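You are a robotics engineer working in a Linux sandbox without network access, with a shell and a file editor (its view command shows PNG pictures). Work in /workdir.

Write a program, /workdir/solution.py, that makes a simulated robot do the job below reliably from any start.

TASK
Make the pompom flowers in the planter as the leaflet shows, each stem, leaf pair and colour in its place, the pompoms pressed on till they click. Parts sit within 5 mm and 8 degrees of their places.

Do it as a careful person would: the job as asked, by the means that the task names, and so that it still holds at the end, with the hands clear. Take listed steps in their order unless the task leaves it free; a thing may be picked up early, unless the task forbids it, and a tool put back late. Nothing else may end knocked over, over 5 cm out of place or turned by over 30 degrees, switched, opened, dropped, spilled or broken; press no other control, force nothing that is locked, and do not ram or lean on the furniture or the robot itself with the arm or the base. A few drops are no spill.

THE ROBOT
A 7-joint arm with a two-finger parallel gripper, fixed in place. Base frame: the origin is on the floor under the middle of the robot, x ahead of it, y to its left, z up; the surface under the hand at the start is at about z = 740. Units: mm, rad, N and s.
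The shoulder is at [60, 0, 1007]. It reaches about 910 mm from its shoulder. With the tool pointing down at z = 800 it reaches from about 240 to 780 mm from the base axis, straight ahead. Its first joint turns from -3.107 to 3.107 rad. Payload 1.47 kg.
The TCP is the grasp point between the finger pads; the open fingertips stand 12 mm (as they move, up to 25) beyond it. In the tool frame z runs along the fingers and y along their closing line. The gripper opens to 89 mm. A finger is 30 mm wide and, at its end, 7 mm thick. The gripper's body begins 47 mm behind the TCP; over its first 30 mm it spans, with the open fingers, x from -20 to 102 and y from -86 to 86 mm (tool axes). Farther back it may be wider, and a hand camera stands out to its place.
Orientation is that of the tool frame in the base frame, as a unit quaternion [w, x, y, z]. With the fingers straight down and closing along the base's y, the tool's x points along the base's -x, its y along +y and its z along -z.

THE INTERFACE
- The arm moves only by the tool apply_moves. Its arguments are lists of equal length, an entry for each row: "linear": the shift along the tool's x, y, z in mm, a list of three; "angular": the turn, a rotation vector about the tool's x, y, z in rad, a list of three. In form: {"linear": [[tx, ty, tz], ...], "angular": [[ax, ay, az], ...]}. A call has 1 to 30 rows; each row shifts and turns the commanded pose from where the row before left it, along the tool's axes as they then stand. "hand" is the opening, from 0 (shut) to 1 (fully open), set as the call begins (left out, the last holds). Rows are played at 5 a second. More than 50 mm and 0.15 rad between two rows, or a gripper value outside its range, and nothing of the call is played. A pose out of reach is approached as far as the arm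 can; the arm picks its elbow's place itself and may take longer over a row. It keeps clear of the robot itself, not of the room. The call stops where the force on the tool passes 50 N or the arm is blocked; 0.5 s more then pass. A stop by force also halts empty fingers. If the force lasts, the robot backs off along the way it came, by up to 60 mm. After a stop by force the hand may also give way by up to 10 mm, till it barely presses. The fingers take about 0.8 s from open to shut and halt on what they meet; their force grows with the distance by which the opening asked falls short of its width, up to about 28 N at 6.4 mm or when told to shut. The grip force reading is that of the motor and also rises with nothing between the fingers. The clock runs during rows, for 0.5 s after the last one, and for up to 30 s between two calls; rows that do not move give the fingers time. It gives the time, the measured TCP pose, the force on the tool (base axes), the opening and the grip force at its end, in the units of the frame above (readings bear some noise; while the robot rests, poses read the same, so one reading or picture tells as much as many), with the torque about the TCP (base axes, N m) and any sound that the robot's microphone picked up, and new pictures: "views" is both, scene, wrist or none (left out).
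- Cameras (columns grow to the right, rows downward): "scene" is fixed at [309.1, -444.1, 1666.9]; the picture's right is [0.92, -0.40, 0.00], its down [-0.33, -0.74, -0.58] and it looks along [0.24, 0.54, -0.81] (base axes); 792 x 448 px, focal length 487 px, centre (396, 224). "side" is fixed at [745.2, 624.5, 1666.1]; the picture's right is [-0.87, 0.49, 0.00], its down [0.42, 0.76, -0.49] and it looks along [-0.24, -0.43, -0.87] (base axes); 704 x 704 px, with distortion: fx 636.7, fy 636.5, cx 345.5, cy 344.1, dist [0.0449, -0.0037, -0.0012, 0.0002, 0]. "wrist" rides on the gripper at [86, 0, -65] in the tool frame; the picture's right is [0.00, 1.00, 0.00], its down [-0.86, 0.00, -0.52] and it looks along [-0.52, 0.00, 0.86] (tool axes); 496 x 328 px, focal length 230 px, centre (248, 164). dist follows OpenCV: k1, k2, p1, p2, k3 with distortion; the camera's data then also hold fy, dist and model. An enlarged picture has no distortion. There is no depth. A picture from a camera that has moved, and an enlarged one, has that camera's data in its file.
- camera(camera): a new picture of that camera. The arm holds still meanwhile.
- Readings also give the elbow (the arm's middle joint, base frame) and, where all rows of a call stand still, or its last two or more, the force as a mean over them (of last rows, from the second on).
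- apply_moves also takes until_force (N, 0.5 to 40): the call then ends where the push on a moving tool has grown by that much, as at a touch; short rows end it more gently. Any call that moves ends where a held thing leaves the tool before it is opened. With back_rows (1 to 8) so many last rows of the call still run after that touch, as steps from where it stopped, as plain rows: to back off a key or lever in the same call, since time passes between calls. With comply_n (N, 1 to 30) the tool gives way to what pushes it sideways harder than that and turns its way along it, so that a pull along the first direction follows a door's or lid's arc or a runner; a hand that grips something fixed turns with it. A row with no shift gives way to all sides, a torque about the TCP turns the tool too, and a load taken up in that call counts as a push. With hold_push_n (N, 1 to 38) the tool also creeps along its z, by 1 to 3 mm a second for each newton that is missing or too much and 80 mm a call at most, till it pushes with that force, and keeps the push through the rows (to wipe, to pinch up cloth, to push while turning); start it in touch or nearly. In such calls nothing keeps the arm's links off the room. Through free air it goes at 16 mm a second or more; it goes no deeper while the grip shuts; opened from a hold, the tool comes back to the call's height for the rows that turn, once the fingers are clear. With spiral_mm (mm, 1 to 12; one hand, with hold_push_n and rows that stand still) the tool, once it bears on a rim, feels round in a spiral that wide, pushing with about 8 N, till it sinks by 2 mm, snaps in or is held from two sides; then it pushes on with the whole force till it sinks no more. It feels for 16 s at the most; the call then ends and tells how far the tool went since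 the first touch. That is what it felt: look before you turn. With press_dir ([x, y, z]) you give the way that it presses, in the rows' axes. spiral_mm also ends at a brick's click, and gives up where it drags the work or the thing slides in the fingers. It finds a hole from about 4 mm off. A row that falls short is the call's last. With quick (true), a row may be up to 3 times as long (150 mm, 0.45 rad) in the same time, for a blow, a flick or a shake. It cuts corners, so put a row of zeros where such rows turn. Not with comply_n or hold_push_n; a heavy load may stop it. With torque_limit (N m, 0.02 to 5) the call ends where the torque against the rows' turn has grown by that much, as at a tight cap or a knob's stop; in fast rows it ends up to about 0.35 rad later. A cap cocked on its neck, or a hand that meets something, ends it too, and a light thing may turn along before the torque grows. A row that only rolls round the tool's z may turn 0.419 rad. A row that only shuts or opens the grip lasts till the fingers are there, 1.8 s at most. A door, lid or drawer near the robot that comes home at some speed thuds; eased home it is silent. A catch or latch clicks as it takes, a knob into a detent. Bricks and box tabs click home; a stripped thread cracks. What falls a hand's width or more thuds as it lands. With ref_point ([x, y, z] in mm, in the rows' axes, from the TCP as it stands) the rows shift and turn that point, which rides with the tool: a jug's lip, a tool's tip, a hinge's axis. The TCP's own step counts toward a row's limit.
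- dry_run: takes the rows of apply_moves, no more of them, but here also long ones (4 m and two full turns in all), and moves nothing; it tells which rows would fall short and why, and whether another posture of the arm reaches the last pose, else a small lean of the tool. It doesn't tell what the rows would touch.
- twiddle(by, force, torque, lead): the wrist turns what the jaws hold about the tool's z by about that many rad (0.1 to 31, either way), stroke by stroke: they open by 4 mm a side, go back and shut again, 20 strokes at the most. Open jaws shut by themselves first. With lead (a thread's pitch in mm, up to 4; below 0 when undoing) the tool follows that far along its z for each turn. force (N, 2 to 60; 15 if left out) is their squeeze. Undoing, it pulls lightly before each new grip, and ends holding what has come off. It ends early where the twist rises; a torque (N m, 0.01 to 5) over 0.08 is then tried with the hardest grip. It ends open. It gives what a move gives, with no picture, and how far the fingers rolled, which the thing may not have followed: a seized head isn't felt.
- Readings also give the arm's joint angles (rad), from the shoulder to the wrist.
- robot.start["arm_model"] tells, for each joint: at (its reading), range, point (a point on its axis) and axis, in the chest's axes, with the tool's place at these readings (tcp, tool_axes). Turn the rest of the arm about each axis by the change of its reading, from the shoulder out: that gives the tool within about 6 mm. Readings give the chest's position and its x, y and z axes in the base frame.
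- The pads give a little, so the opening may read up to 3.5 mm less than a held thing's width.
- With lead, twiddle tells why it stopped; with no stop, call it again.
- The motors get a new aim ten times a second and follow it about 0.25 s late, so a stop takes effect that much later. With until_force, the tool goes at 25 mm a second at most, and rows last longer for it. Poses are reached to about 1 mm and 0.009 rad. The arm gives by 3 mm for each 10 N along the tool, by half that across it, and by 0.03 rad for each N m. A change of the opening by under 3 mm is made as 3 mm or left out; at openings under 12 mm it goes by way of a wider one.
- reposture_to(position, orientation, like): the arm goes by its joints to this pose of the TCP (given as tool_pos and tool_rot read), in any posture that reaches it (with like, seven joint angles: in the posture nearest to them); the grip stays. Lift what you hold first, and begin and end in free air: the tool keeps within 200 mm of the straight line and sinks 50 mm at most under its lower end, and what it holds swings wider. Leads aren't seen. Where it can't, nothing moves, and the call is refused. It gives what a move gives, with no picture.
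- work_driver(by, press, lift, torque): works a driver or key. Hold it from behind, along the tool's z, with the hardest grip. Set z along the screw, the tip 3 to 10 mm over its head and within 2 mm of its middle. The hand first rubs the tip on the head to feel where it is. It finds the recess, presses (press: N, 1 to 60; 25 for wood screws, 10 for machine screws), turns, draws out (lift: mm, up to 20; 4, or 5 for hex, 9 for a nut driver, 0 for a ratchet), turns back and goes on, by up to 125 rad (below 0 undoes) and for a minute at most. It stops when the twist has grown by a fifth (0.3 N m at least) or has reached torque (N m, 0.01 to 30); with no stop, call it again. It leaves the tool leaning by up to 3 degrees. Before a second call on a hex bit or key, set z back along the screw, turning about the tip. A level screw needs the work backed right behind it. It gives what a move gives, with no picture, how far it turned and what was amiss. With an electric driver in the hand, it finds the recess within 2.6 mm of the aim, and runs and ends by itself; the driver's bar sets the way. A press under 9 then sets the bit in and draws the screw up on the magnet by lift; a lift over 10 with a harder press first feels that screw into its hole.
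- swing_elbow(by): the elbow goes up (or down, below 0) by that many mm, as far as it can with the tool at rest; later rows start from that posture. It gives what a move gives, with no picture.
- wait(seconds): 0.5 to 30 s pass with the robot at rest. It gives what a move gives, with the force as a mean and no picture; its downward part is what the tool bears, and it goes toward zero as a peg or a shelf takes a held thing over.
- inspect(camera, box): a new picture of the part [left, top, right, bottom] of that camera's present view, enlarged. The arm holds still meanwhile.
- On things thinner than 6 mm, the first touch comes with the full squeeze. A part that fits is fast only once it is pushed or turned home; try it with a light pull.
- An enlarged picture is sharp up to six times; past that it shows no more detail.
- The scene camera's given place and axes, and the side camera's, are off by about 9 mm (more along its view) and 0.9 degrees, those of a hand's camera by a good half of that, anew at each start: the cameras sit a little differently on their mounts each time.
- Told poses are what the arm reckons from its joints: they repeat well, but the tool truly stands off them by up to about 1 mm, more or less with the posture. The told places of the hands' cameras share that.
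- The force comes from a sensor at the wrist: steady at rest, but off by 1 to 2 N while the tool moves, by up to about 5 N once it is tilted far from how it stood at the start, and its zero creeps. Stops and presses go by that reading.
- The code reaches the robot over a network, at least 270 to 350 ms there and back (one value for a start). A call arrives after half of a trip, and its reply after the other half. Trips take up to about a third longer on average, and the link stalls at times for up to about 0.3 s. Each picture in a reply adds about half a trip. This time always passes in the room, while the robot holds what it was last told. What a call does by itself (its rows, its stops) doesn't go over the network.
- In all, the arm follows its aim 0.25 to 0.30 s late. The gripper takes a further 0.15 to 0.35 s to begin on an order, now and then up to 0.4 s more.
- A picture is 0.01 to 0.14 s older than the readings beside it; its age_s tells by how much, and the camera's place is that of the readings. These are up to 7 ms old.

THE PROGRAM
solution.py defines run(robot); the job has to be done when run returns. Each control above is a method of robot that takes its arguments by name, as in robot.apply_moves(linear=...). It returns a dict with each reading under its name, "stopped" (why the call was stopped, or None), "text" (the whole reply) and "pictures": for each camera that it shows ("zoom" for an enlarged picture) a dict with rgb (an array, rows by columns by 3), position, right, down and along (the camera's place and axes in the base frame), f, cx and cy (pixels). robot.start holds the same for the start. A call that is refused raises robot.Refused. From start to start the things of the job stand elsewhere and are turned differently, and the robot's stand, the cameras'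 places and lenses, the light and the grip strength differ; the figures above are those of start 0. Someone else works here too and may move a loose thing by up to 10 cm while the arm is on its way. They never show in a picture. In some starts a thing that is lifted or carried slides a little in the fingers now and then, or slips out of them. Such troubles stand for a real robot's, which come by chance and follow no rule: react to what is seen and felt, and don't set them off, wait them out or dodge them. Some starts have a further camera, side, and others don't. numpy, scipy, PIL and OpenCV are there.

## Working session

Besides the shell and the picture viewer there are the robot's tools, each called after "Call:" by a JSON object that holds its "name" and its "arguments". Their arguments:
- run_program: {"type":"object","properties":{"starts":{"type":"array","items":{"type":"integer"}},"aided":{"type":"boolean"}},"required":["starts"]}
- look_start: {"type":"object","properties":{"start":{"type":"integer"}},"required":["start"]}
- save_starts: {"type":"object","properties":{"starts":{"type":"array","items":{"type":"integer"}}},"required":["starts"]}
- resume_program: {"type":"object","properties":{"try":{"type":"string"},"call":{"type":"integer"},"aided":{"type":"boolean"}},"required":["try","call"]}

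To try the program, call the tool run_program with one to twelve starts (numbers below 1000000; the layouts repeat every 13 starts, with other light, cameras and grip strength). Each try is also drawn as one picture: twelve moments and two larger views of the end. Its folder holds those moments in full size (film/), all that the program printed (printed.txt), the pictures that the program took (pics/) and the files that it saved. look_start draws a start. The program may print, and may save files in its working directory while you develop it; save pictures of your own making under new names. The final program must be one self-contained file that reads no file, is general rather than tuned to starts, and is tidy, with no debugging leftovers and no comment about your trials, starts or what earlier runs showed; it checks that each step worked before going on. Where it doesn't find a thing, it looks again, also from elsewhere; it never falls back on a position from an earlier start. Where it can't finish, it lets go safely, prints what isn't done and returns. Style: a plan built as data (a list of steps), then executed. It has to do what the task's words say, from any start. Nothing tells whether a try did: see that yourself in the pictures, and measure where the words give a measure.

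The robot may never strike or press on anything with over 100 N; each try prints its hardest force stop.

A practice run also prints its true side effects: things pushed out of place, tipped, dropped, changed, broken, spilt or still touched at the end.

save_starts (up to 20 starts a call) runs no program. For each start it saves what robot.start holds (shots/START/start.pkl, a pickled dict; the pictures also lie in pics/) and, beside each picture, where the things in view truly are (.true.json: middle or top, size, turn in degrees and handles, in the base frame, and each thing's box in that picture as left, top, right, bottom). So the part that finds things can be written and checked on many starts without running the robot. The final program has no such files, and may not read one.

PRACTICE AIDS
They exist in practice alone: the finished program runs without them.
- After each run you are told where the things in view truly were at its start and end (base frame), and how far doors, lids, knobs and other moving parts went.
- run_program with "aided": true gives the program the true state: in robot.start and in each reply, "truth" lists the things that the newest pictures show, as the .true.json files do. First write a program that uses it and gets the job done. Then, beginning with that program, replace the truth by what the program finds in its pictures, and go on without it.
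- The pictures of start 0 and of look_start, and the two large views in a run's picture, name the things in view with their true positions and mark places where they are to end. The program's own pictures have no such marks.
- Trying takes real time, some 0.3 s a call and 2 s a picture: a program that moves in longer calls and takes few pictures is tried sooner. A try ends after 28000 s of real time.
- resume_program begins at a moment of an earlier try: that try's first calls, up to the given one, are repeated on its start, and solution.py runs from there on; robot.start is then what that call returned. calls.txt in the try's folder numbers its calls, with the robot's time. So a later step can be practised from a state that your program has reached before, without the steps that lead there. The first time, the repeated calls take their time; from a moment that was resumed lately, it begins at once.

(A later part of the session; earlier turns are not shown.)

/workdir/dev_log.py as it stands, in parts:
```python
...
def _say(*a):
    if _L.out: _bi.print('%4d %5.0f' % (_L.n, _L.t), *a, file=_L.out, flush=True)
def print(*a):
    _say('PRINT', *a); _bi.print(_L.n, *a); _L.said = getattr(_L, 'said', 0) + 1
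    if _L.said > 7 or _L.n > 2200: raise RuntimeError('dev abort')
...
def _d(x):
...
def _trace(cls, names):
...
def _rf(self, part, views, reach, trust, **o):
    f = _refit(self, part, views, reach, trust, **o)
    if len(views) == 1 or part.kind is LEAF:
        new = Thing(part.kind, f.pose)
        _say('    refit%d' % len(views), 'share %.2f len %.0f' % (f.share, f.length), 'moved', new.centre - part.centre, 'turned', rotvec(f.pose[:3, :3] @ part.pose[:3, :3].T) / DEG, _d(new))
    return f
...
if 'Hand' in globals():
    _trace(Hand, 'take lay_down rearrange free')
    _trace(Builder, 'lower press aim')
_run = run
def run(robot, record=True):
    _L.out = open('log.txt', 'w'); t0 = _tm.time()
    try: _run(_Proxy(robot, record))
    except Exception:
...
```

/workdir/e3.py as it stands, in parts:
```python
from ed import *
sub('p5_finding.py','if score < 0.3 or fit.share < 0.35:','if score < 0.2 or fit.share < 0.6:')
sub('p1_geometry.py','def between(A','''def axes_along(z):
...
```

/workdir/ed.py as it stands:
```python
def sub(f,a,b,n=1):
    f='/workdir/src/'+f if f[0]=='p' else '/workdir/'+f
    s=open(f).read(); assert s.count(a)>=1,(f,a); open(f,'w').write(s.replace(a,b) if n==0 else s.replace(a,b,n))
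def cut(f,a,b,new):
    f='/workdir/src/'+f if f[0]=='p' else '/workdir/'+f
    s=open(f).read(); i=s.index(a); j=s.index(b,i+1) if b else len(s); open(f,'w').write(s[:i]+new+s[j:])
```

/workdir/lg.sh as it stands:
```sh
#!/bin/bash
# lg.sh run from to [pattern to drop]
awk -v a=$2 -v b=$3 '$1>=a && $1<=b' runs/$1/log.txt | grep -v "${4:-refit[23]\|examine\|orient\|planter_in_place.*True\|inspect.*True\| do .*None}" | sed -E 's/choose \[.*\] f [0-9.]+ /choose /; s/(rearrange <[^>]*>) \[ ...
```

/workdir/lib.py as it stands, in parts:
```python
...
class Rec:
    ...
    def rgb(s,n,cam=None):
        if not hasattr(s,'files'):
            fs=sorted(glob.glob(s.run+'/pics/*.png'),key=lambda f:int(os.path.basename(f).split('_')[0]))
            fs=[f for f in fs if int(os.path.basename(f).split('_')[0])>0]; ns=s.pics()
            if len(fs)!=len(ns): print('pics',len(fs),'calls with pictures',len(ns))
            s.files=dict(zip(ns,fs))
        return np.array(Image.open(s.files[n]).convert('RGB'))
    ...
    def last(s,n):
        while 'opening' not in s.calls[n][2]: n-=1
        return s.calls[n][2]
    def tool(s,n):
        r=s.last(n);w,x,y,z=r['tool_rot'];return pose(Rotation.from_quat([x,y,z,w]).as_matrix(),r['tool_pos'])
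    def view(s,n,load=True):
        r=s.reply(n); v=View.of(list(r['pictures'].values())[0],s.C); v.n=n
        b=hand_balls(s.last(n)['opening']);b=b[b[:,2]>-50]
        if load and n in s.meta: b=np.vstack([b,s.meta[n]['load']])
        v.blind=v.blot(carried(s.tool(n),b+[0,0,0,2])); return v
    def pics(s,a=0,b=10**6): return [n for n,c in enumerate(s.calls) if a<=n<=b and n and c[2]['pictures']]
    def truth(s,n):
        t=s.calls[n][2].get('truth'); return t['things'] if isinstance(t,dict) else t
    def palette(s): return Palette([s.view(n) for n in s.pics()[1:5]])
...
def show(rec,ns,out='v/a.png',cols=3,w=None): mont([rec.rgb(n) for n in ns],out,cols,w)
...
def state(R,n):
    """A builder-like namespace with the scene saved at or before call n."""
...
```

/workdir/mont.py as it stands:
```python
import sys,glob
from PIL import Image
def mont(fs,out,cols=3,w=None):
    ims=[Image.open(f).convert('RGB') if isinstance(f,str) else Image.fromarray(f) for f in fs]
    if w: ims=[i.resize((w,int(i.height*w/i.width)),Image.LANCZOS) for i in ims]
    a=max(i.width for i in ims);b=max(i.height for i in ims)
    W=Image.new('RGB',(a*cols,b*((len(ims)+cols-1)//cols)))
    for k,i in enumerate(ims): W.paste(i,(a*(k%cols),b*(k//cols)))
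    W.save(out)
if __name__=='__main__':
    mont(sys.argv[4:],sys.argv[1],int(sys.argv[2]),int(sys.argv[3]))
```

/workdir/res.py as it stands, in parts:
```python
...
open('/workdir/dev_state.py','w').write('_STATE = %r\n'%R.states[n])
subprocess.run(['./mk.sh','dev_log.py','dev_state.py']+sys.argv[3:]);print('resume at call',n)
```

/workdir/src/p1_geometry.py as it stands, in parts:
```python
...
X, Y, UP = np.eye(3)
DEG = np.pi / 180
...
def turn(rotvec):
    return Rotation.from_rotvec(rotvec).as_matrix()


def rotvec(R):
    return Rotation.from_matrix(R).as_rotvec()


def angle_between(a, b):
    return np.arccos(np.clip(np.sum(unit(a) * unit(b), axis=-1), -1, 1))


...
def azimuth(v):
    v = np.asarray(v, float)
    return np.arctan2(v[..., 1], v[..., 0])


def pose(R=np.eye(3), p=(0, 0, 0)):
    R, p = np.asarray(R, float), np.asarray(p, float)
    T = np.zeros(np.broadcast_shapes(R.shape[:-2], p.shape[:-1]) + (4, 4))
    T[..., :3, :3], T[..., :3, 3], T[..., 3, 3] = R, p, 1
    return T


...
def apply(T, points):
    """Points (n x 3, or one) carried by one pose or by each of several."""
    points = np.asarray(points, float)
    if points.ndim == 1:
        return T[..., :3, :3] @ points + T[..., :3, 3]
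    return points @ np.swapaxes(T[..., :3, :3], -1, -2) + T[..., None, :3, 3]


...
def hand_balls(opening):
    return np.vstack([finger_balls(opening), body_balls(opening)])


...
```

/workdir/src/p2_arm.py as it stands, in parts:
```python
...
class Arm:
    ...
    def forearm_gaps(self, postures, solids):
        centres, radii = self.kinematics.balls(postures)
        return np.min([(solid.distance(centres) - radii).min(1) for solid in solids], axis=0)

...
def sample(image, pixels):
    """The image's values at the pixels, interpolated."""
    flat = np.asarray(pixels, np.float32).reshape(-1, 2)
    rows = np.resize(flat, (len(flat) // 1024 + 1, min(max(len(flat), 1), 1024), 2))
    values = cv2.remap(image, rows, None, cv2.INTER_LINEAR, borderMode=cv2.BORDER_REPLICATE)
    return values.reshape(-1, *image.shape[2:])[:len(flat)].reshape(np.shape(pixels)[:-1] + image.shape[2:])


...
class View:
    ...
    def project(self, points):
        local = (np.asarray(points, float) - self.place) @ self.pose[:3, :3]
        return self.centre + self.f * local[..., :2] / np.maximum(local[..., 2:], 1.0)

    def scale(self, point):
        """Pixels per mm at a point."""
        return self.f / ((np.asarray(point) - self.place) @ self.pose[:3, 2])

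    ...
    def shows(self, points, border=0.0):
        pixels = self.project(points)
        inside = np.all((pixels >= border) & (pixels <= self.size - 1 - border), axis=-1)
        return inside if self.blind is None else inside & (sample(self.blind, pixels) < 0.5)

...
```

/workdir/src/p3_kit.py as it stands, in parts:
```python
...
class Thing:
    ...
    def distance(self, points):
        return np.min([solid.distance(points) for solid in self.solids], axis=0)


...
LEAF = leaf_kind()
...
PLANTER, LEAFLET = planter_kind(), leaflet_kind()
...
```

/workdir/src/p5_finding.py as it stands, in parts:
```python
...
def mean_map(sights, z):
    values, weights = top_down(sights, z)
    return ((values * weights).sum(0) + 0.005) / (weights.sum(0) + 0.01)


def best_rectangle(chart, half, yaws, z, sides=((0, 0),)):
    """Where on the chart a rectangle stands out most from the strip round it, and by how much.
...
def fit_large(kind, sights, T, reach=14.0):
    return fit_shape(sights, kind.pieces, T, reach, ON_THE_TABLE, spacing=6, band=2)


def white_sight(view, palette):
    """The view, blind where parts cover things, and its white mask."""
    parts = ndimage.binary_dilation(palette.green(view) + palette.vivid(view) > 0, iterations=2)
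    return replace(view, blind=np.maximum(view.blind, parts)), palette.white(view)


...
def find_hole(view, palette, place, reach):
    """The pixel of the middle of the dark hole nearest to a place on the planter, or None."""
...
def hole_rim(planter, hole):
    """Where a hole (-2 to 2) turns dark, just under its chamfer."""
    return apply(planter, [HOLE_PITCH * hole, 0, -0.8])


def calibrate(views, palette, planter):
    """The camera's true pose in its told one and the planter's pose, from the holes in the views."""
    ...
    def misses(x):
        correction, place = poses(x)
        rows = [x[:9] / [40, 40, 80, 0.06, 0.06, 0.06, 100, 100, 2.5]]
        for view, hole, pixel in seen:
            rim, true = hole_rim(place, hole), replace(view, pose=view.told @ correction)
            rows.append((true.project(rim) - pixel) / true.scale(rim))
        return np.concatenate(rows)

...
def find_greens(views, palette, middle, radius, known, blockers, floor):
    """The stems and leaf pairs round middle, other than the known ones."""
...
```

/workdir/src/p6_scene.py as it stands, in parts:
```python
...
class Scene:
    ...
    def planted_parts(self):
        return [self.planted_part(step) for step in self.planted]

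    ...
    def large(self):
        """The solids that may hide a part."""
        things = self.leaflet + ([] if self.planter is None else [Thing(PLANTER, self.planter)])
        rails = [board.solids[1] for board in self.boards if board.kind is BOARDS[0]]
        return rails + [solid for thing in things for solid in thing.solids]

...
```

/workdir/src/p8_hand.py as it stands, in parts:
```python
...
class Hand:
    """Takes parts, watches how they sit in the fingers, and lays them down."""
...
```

```bash
cd /workdir; python - <<'E' 2>&1 | tail -25 | cut -c1-250
exec(open('lib.py').read())
R=Rec('023_start115');last=None
for n in R.pics(150):
    t=R.truth(n) or []
    p=[tuple(x['centre'][:2])+(x['yaw'],) for x in t if 'planter' in x['name']]
    s=[(tuple(x['centre']),x['yaw'],x['tilt']) for x in t if 'stem' in x['name'] and x['tilt']>8 and 'board' not in x['name']]
    if p and s and (p,s)!=last: print(n,p,s);last=(p,s)
E
```

```text
194 [(564.0, 18.0, -174.0)] [((773.0, 136.0, 745.0), 14.0, 90)]
647 [(557.0, 17.0, -174.0)] [((773.0, 136.0, 745.0), 14.0, 90)]
961 [(557.0, 17.0, -174.0)] [((774.0, 136.0, 745.0), 14.0, 90)]
```

```bash
cd /workdir; python - <<'E'
from ed import *
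sub('dev_log.py',"    if len(views) == 1 or part.kind is LEAF:\n","    if (len(views) == 1 or part.kind is LEAF) and trust[0] != 4:\n")
sub('dev_log.py',"'share %.2f len %.0f' % (f.share, f.length)","'share %.2f len %.0f' % (f.share, f.length), 'q %.2f' % f.quality")
sub('dev_log.py',"_trace(Hand, 'take lay_down rearrange free')","_trace(Hand, 'take lay_down rearrange free')\n    _gauge = Hand.gauge\n    def _ga(self, view):\n        felt = self.felt; _gauge(self, view)\n        if self.felt is not felt: _say('SLID', (self.felt - felt)[:3, 3], _d(self.load))\n    Hand.gauge = _ga")
E
W=215 ./lg.sh 023_start115 279 660 'refit\|planter_in_place.*True\|inspect.*True\|examine.*leaf\|free\|check_row\|survey' | head -50;  python - <<'E' 2>&1 | tail -25 | cut -c1-250
exec(open('lib.py').read())
R=Rec('023_start115');show(R,[227,229,231,300,302,304][:3]+R.pics(296,306)[:3],cols=3,w=480);print(R.pics(296,306))
E
```

```text
 282 638 ! [622.2 26.1 913. ] F [1.0, 0.4, 0.6] op 7.9 touch
 282 638 lower [624.9 26.7 790. ] [0. 0. 1.] 24.00 -> [24.04 True] (from 278)
 286 645 == advance long stem@1 
 305 699 planter_in_place V305 -> False (from 305)
 306 699 find_planter_again RAISED Trouble("the planter isn't seen")
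 306 699 locate long stem RAISED Trouble("the planter isn't seen")
 306 699 PRINT long stem at hole 4: the planter isn't seen
 336 770 inspect long stem@1 [V332 V334 V336] -> False (from 336)
 348 795 examine [751.2 185.6 810. ] 125 -> [[<long stem [771.7 136.9 748.2] tilt 90.3 err[-1.3 0.9 3.2] tilt 90>] [V344 V346 V348]] (from 342)
 360 825 == advance long stem@1 
 366 839 examine [771.7 136.9 748.2] 107.75 -> [[<long stem [771.1 137.5 749.1] tilt 89.8 err[-1.9 1.5 4.1] tilt 90>] [V362 V364 V366]] (from 360)
 366 839 locate long stem -> <long stem [771.1 137.5 749.1] tilt 89.8 err[-1.9 1.5 4.1] tilt 90> (from 360)
 366 839 choose -> None (from 366)
 366 839 choose -> None (from 366)
 366 839 rearrange <long stem [771.1 137.5 749.1] tilt 89.8 err[-1.9 1.5 4.1] tilt 90> RAISED Trouble("the long stem can't be taken where it lies")
 366 839 PRINT long stem at hole 4: the long stem can't be taken where it lies
 398 910 inspect long stem@1 [V394 V396 V398] -> False (from 398)
 417 949 examine [745.2 209.8 810. ] 125 -> [[] [V413 V415 V417]] (from 411, cpu 1.2)
 430 980 == advance long stem@1 
 451 1037 inspect medium stem@2 [V447 V449 V451] -> False (from 451)
 463 1063 inspect long stem@1 [V459 V461 V463] -> False (from 463)
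 475 1091 examine [752. 187.8 810. ] 125 -> [[] [V471 V473 V475]] (from 469)
 481 1106 examine [745.5 210.8 810. ] 125 -> [[] [V477 V479 V481]] (from 475)
 493 1134 examine [566.2 477.3 810. ] 125 -> [[] [V489 V491 V493]] (from 487, cpu 2.1)
 524 1212 inspect long stem@1 [V520 V522 V524] -> False (from 524)
 536 1239 examine [750.2 191.1 810. ] 125 -> [[] [V532 V534 V536]] (from 530)
 544 1257 examine [745.5 212.6 810. ] 125 -> [[] [V538 V540 V544]] (from 536)
 588 1361 inspect long stem@1 [V584 V586 V588] -> False (from 588)
 607 1399 examine [746.3 204.2 810. ] 125 -> [[] [V603 V605 V607]] (from 601)
 613 1412 examine [750.2 179.7 810. ] 125 -> [[<long stem [771. 137. 749.2] tilt 90.0 err[-2. 1. 4.2] tilt 90>] [V609 V611 V613]] (from 607)
 631 1452 examine [771. 137. 749.2] 107.75 -> [[<long stem [772. 138.2 749.6] tilt 90.3 err[-1. 2.2 4.6] tilt 90>] [V627 V629 V631]] (from 625)
 631 1452 locate long stem -> <long stem [772. 138.2 749.6] tilt 90.3 err[-1. 2.2 4.6] tilt 90> (from 430, cpu 37.7)
 631 1452 choose -> None (from 631)
 631 1452 choose -> <grip w8 o17 cost 10.8 at [ 71.7 0. 105.4] axis [-71. -0. -71.]> (from 631)
 638 1472 ! [776. 88.9 776.4] F [5.6, 1.1, 0.0] op 16.1 touch
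 638 1472 take <long stem [772. 138.2 749.6] tilt 90.3 err[-1. 2.2 4.6] tilt 90> <grip w8 o17 cost 10.8 at [ 71.7 0. 105.4] axis [-71. -0. -71.]> RAISED Trouble('something is in the way of the long stem')
 638 1472 rearrange <long stem [772. 138.2 749.6] tilt 90.3 err[-1. 2.2 4.6] tilt 90> RAISED Trouble('something is in the way of the long stem')
 638 1472 PRINT long stem at hole 4: something is in the way of the long stem
[296, 298, 300, 303, 305, 306]
```

View /workdir/v/a.png

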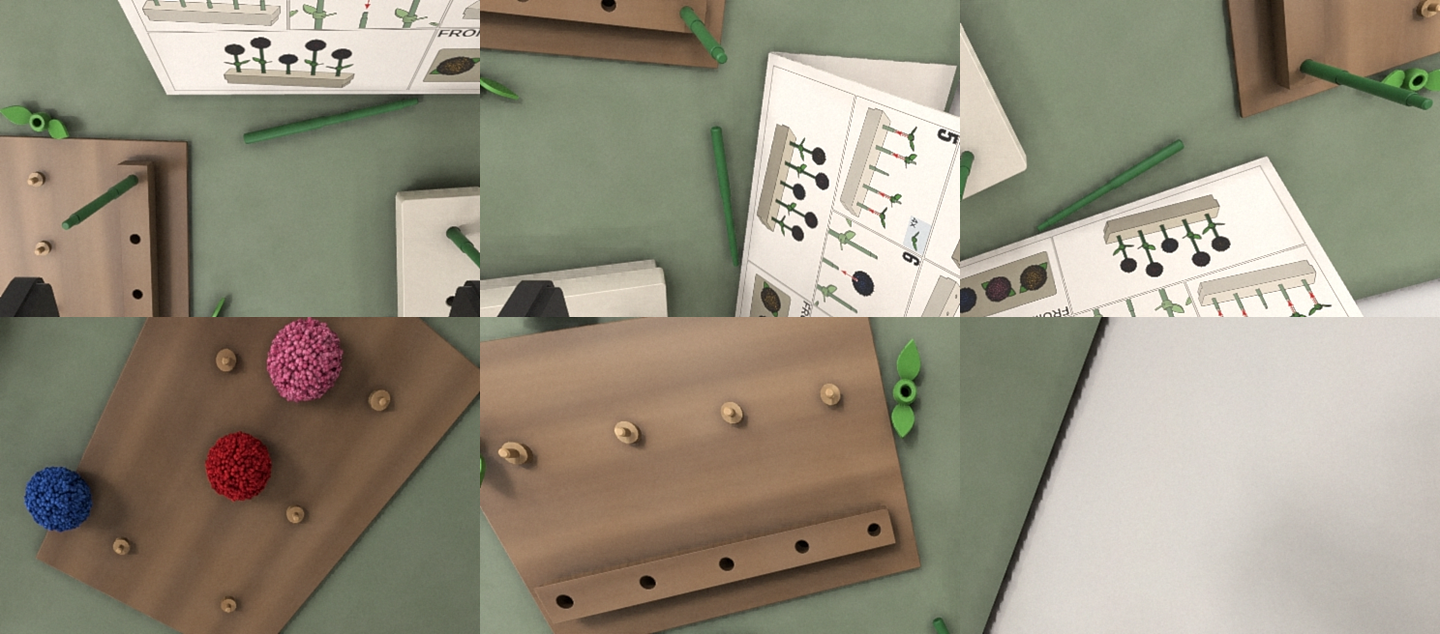

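```bash
cd /workdir; cat > t41.py <<'E'
exec(open('lib.py').read())
R=Rec('023_start115')
for n in sorted(R.states):
    if n<700:
        b=state(R,n);print(n,b.scene.planter[:3,3],azimuth(b.scene.planter[:3,0])/DEG,len(b.scene.planted),[l.pose[:3,3] for l in b.scene.leaflet])
pal=R.palette()
W=[n for n in R.pics(286,297) if R.calls[n][0]=='camera'];print(W)
V=[R.view(n) for n in W]
sights=[white_sight(v,pal) for v in V];ch=mean_map(sights,790)
sc,T=best_rectangle(ch,(155,41),np.arange(0,180,3)*DEG,790,[(0,1),(0,-1)]);print(sc,T[:3,3],fit_large(PLANTER,sights,T).share, 'known',fit_large(PLANTER,sights,state(R,286).scene.planter).share)
ims=[v.rgb for v in V]+[np.dstack([(ch*255).astype(np.uint8)]*3)]
C=[n for n in R.pics(10,40) if R.calls[n][0]=='inspect'];print(C);ims+=[R.rgb(n) for n in C[:6]]
mont(ims,'v/a.png',4,400)
print(R.C[:3,3],rotvec(R.C[:3,:3])/DEG)
E
python t41.py 2>&1 | tail -32 | cut -c1-200; grep -h calibrate runs/023*/log.txt | cut -c1-100
```

```text
57 [564.39  20.03 793.46] -173.33948902605547 0 [array([800.04,  77.91, 740.  ])]
100 [564.39  20.03 793.46] -173.33948902605547 1 [array([800.04,  77.91, 740.  ])]
130 [564.39  20.03 793.46] -173.33948902605547 2 [array([800.04,  77.91, 740.  ])]
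166 [564.39  20.03 793.46] -173.33948902605547 3 [array([800.04,  77.91, 740.  ])]
256 [564.67  16.82 790.  ] -173.12932129163437 3 [array([800.04,  77.91, 740.  ])]
286 [564.67  16.82 790.  ] -173.12932129163437 4 [array([800.04,  77.91, 740.  ])]
360 [564.   16.8 790. ] -173.26452651135008 4 [array([800.04,  77.91, 740.  ])]
430 [564.   16.8 790. ] -173.26452651135008 4 [array([800.04,  77.91, 740.  ])]
[288, 290, 292, 294]
0.41844255 [ 585. -685.  790.] 0.0 known 0.7083333333333334
[18, 20, 22, 25, 27, 29, 31, 33, 35, 37, 39]
[-1.97  5.33 -5.5 ] [ 0.03  0.03 -0.52]
  26    49 calibrate [572.2 -72.9 790. ] -> [572.1 -73.5 790.1] (from 16, cpu 0.8)
  27    56 calibrate [511.5   7.7 790. ] -> [511.5   6.2 790. ] (from 16, cpu 0.9)
  26    56 calibrate [567.8  73.  790. ] -> [567.9  73.8 790. ] (from 16, cpu 0.9)
  26    51 calibrate [ 494.8 -165.7  790. ] -> [ 493.4 -163.9  790. ] (from 16, cpu 0.9)
  26    54 calibrate [537.2  -9.7 790. ] -> [537.3  -8.7 790. ] (from 16, cpu 0.9)
  28    61 calibrate [528.2  50.4 790. ] -> [531.   49.9 789.7] (from 16, cpu 0.9)
  28    56 calibrate [498.1  34.5 790. ] -> [496.9  32.6 790. ] (from 16, cpu 0.9)
  27    58 calibrate [552.9  72.3 790. ] -> [552.3  70.5 790. ] (from 16, cpu 0.9)
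  26    53 calibrate [536.2   0.6 790. ] -> [535.   -2.5 790. ] (from 16, cpu 0.9)
  26    53 calibrate [567.6  22.2 790. ] -> [566.7  20.  789.9] (from 16, cpu 0.9)
  27    57 calibrate [563.7  22.8 790. ] -> [564.4  20.  793.5] (from 16, cpu 1.0)
  26    54 calibrate [580.8  30.8 790. ] -> [581.4  30.  790.6] (from 16, cpu 0.8)
```

View /workdir/v/a.png

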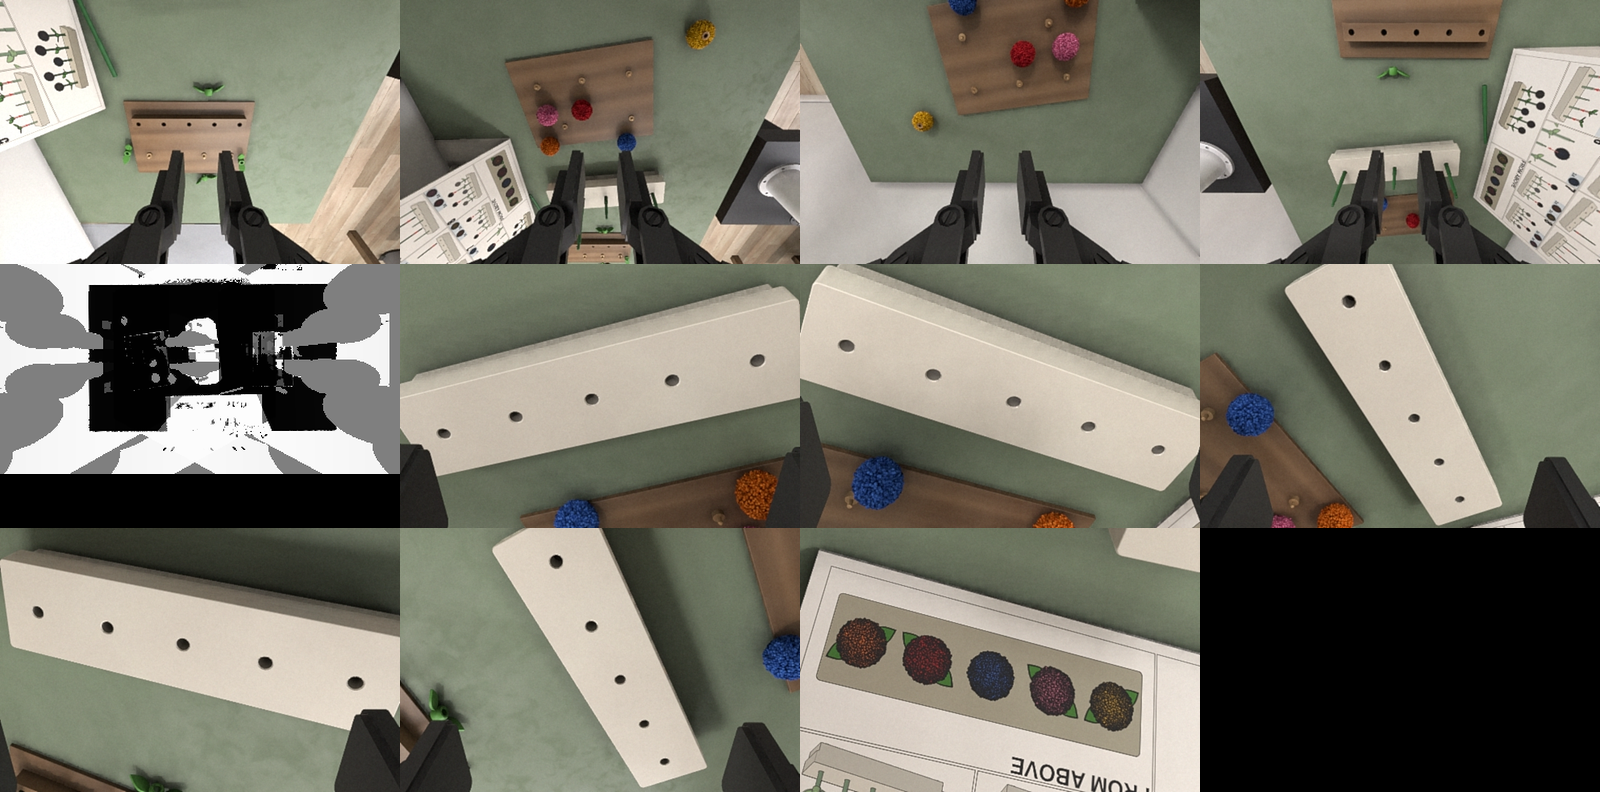

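```bash
cd /workdir; cat > t42.py <<'E'
exec(open('lib.py').read())
ims=[]
for run in sys.argv[1:]:
    R=Rec(run);pal=R.palette();pl=state(R,100).scene.planter
    for n in [n for n in R.pics(10,30) if R.calls[n][0]=='inspect'][:5]:
        v=R.view(n)
        for h in (-2,0,2):
            rim=hole_rim(pl,h);p=find_hole(v,pal,rim,20);c=v.project(rim);k=v.scale(rim)*9
            o=np.stack(np.meshgrid(*[np.linspace(-k,k,100)]*2),-1);im=np.ascontiguousarray(sample(v.rgb,c+o))
            if p is not None: cv2.circle(im,tuple(int(round(a)) for a in (p-c)/k*49.5+49.5),2,(255,0,0),-1)
            ims.append(im)
mont(ims,'v/a.png',15)
E
python t42.py 023_start115 023_start116 023_start110 023_start105 023_start107 023_start108 2>&1 | tail -3 | cut -c1-200
```

```text
(no output)
```

View /workdir/v/a.png

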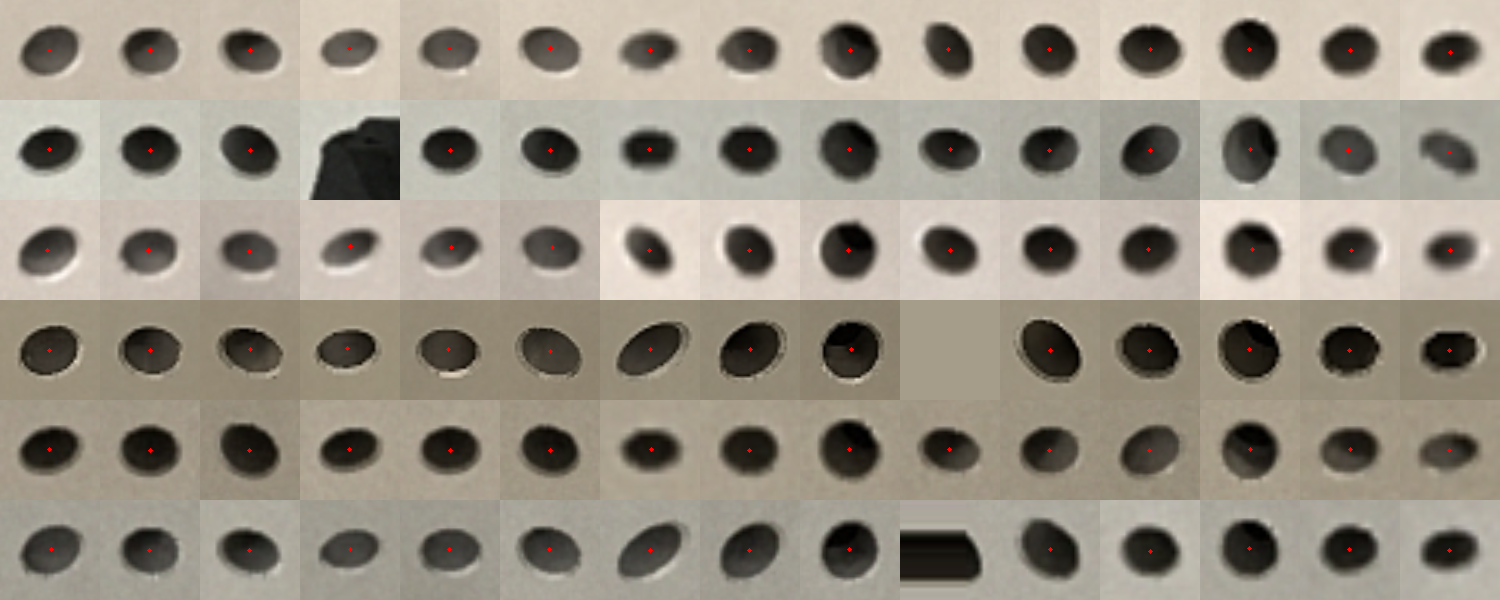

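```bash
cd /workdir; python - <<'E'
from ed import *
sub('p5_finding.py','100, 100, 2.5]]','100, 100, 0.1]]')
E
cat > t43.py <<'E'
exec(open('lib.py').read())
for run in sorted(glob.glob('runs/023*')):
    R=Rec(run);pal=R.palette();old=R.C.copy();pl=state(R,100).scene.planter.copy();pl[2,3]=790
    ns=[n for n in R.pics(10,30) if R.calls[n][0]=='inspect'][:5];R.C=np.eye(4)
    C,p=calibrate([R.view(n) for n in ns],pal,pl);t=[t for t in R.truth(0) if 'planter' in t['name']][0]
    print(run[-3:],p[:3,3]-t['centre']-[0,0,25],C[:3,3],C[:3,3]-old[:3,3],rotvec(C[:3,:3])/DEG,'lean',[int(angle_between(R.tool(n)[:3,2],-UP)/DEG) for n in ns],'spin',[int(azimuth(R.tool(n)[:3,0])/DEG) for n in ns])
E
python t43.py 2>&1 | tail -12 | cut -c1-220
cat > t44.py <<'E'
exec(open('lib.py').read())
R=Rec('023_start115');b=state(R,286);pal=b.finder.palette;pl=b.scene.planter
ns=[n for n in R.pics(10,30) if R.calls[n][0]=='inspect'][:5];R.C=np.eye(4);R.C,_=calibrate([R.view(n) for n in ns],pal,pl)
for ns,c in (((227,229,231),(744.7,209.2,810)),((413,415,417),(745,210,810)),((471,473,475),(752,188,810)),((532,534,536),(750,191,810)),((362,364,366),(771,137,748))):
    V=[R.view(n) for n in ns];f=find_greens(V,pal,np.array(c),145,b.scene.planted_parts(),b.scene.large(),b.scene.floor)
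    print(ns,[(x.kind.name,x.centre,round(x.tilt/DEG),[bool(v.shows(x.points).all()) for v in V],np.abs(x.points-c)[:,:2].max().round()) for x in f])
E
python t44.py 2>&1 | tail -12 | cut -c1-300
```

```text
105 [-0.94 -0.51  0.  ] [ 2.27  0.59 13.22] [ 0.03 -0.06  0.05] [ 0.1  -0.06 -0.8 ] lean [0, 0, 0, 0, 0] spin [99, 140, 120, -20, 0]
106 [ 0.51  0.24 -0.  ] [-3.61  3.24  1.55] [-0.02 -0.02 -0.  ] [ 0.18 -0.29  0.03] lean [0, 0, 0, 0, 0] spin [-119, -120, -59, 19, 119]
107 [-0.09  0.82  0.  ] [-4.24 -0.16  0.46] [-0.01  0.01 -0.  ] [-0.62 -0.22 -0.32] lean [0, 0, 0, 0, 0] spin [-80, -80, -20, 59, 140]
108 [ 0.38 -0.87 -0.  ] [ -2.09   0.81 -10.9 ] [-0.02 -0.03 -0.01] [-0.02 -0.12 -0.08] lean [0, 0, 0, 0, 0] spin [79, 120, 99, -40, -20]
109 [-0.69 -0.71  0.  ] [ 2.27  2.2  -6.92] [-0.01 -0.03  0.  ] [ 0.62 -0.54  0.17] lean [0, 0, 0, 0, 0] spin [80, 119, 120, -39, 0]
110 [ 0.01 -0.05 -0.  ] [ -5.69  -1.46 -15.79] [-0.17  0.2  -0.31] [ 0.38 -0.19 -0.04] lean [0, 17, 17, 0, 0] spin [119, 159, -80, -39, 39]
111 [-0.11  0.63 -0.  ] [ 1.18 -1.27 -0.06] [ 0.02  0.04 -0.02] [ 0.77 -0.43 -0.54] lean [0, 0, 0, 0, 0] spin [79, 120, 160, -99, -20]
112 [ 0.31  0.45 -0.  ] [-2.38 -1.96  8.14] [ 0.01  0.02 -0.01] [ 0.01 -0.08  0.09] lean [0, 0, 0, 0, 0] spin [-119, -119, -80, 20, 100]
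113 [-1.    0.53 -0.  ] [  1.3   -1.26 -11.01] [-0.03  0.01 -0.01] [-0.48 -0.09  0.22] lean [0, 0, 0, 0, 0] spin [-100, -100, -39, 39, 139]
114 [-0.34  0.05 -0.  ] [ 0.97 -3.23  9.95] [ 0.02  0.02 -0.05] [-0.03 -0.08  0.07] lean [0, 0, 0, 0, 0] spin [99, 140, 120, -19, 39]
115 [0.56 2.01 0.  ] [-2.04  3.76 -2.69] [-0.07 -1.57  2.81] [ 0.06  0.07 -0.44] lean [0, 0, 0, 17, 0] spin [80, 119, 159, -80, -19]
116 [-0.62 -1.01  0.  ] [ 3.67 -2.17  0.73] [ 0.29 -0.04  0.4 ] [-0.02 -0.4   0.15] lean [0, 0, 0, 0, 25] spin [-99, -100, -39, 39, 161]
(227, 229, 231) [('long stem', array([772.9 , 137.1 , 744.85]), 90, [True, True, True], np.float64(148.0)), ('long stem', array([715.04, 310.88, 823.65]), 0, [True, True, True], np.float64(107.0))]
(413, 415, 417) [('long stem', array([773.09, 137.65, 745.5 ]), 90, [True, True, True], np.float64(148.0))]
(471, 473, 475) [('long stem', array([772.1 , 138.13, 745.74]), 89, [True, True, True], np.float64(126.0))]
(532, 534, 536) [('long stem', array([772.34, 138.1 , 745.78]), 89, [True, True, True], np.float64(129.0))]
(362, 364, 366) [('long stem', array([772.47, 136.84, 744.88]), 90, [True, True, True], np.float64(76.0))]
```

```bash
cd /workdir; cat > t45.py <<'E'
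exec(open('lib.py').read())
R=Rec('023_start115');b=state(R,631);sc=b.scene
pl=pose(turn(-174*DEG*UP),[564,18,790]);P=Thing(PLANTER,pl)
for n in range(631,642):
    r=R.last(n);T=R.tool(n);bl=hand_balls(r['opening']);d=P.distance(apply(T,bl[:,:3]))-bl[:,3]
    st=min((p.distance(apply(T,bl[:,:3]))-bl[:,3]).min() for p in sc.planted_parts())
    print(n,R.calls[n][0],T[:3,3],r['wrist_force'],r['wrist_torque'],r['opening'],'gap %.1f'%d.min(),bl[d.argmin()],'stems %.1f'%st,'arm %.0f'%b.arm.forearm_gaps(np.array([r['joint angles']]),P.solids+[s for p in sc.planted_parts() for s in p.solids])[0])
print(R.tool(638));print(sc.planter[:3,3])
show(R,R.pics(632,640),cols=2,w=600)
E
python t45.py 2>&1 | tail -18 | cut -c1-200
```

```text
631 inspect [750.2 110.2 982. ] [1.6, 0.7, 0.2] [-0.12, 0.21, -0.01] 88.8 gap 169.5 [-14.5   50.4   11.09   1.  ] stems 84.6 arm 199
632 apply_moves [750.2 110.2 981.9] [1.4, 0.8, 0.1] [-0.12, 0.18, -0.02] 16.8 gap 166.5 [-14.5  14.4  24.    1. ] stems 103.7 arm 198
633 apply_moves [750.2 110.2 981.9] [1.4, 0.9, 0.2] [-0.14, 0.18, -0.03] 16.8 gap 166.5 [-14.5  14.4  24.    1. ] stems 103.7 arm 198
634 apply_moves [757.  101.1 956.9] [1.2, 0.6, 0.3] [-0.12, 0.16, 0.02] 16.8 gap 142.6 [-14.5  14.4  24.    1. ] stems 88.4 arm 175
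635 apply_moves [775.2  89.9 821.9] [0.8, 0.6, -0.3] [-0.05, 0.05, 0.09] 16.8 gap 35.6 [ -7.  -32.4 -33.   13. ] stems 22.0 arm 62
636 inspect [775.2  89.9 821.9] [0.8, 0.6, -0.3] [-0.05, 0.05, 0.09] 16.8 gap 35.6 [ -7.  -32.4 -33.   13. ] stems 22.0 arm 62
637 apply_moves [775.6  89.9 780.4] [3.5, 1.2, 2.7] [-0.14, 0.23, 0.15] 16.1 gap 4.0 [  0.   -41.05 -48.01  16.  ] stems 21.5 arm 43
638 apply_moves [776.   88.9 776.4] [5.6, 1.1, 0.0] [-0.1, 0.15, 0.3] 16.1 gap 3.2 [  0.   -41.05 -48.01  16.  ] stems 22.2 arm 41
639 apply_moves [775.2  90.1 776.3] [4.3, 1.7, -0.3] [-0.06, 0.11, 0.19] 29.5 gap -4.0 [  0.   -47.75 -48.3   16.  ] stems 21.3 arm 42
640 apply_moves [775.3  90.1 776.3] [4.3, 1.8, -0.3] [-0.08, 0.11, 0.2] 29.5 gap -3.9 [  0.   -47.75 -48.3   16.  ] stems 21.4 arm 41
641 apply_moves [775.5  89.1 886.3] [1.2, 0.5, -0.6] [-0.01, 0.08, 0.13] 30.5 gap 81.7 [-14.5  -21.25  23.64   1.  ] stems 25.9 arm 102
[[ -0.41   0.91   0.06 776.  ]
 [  0.62   0.24   0.75  88.9 ]
 [  0.67   0.34  -0.66 776.4 ]
 [  0.     0.     0.     1.  ]]
[564.   16.8 790. ]
```

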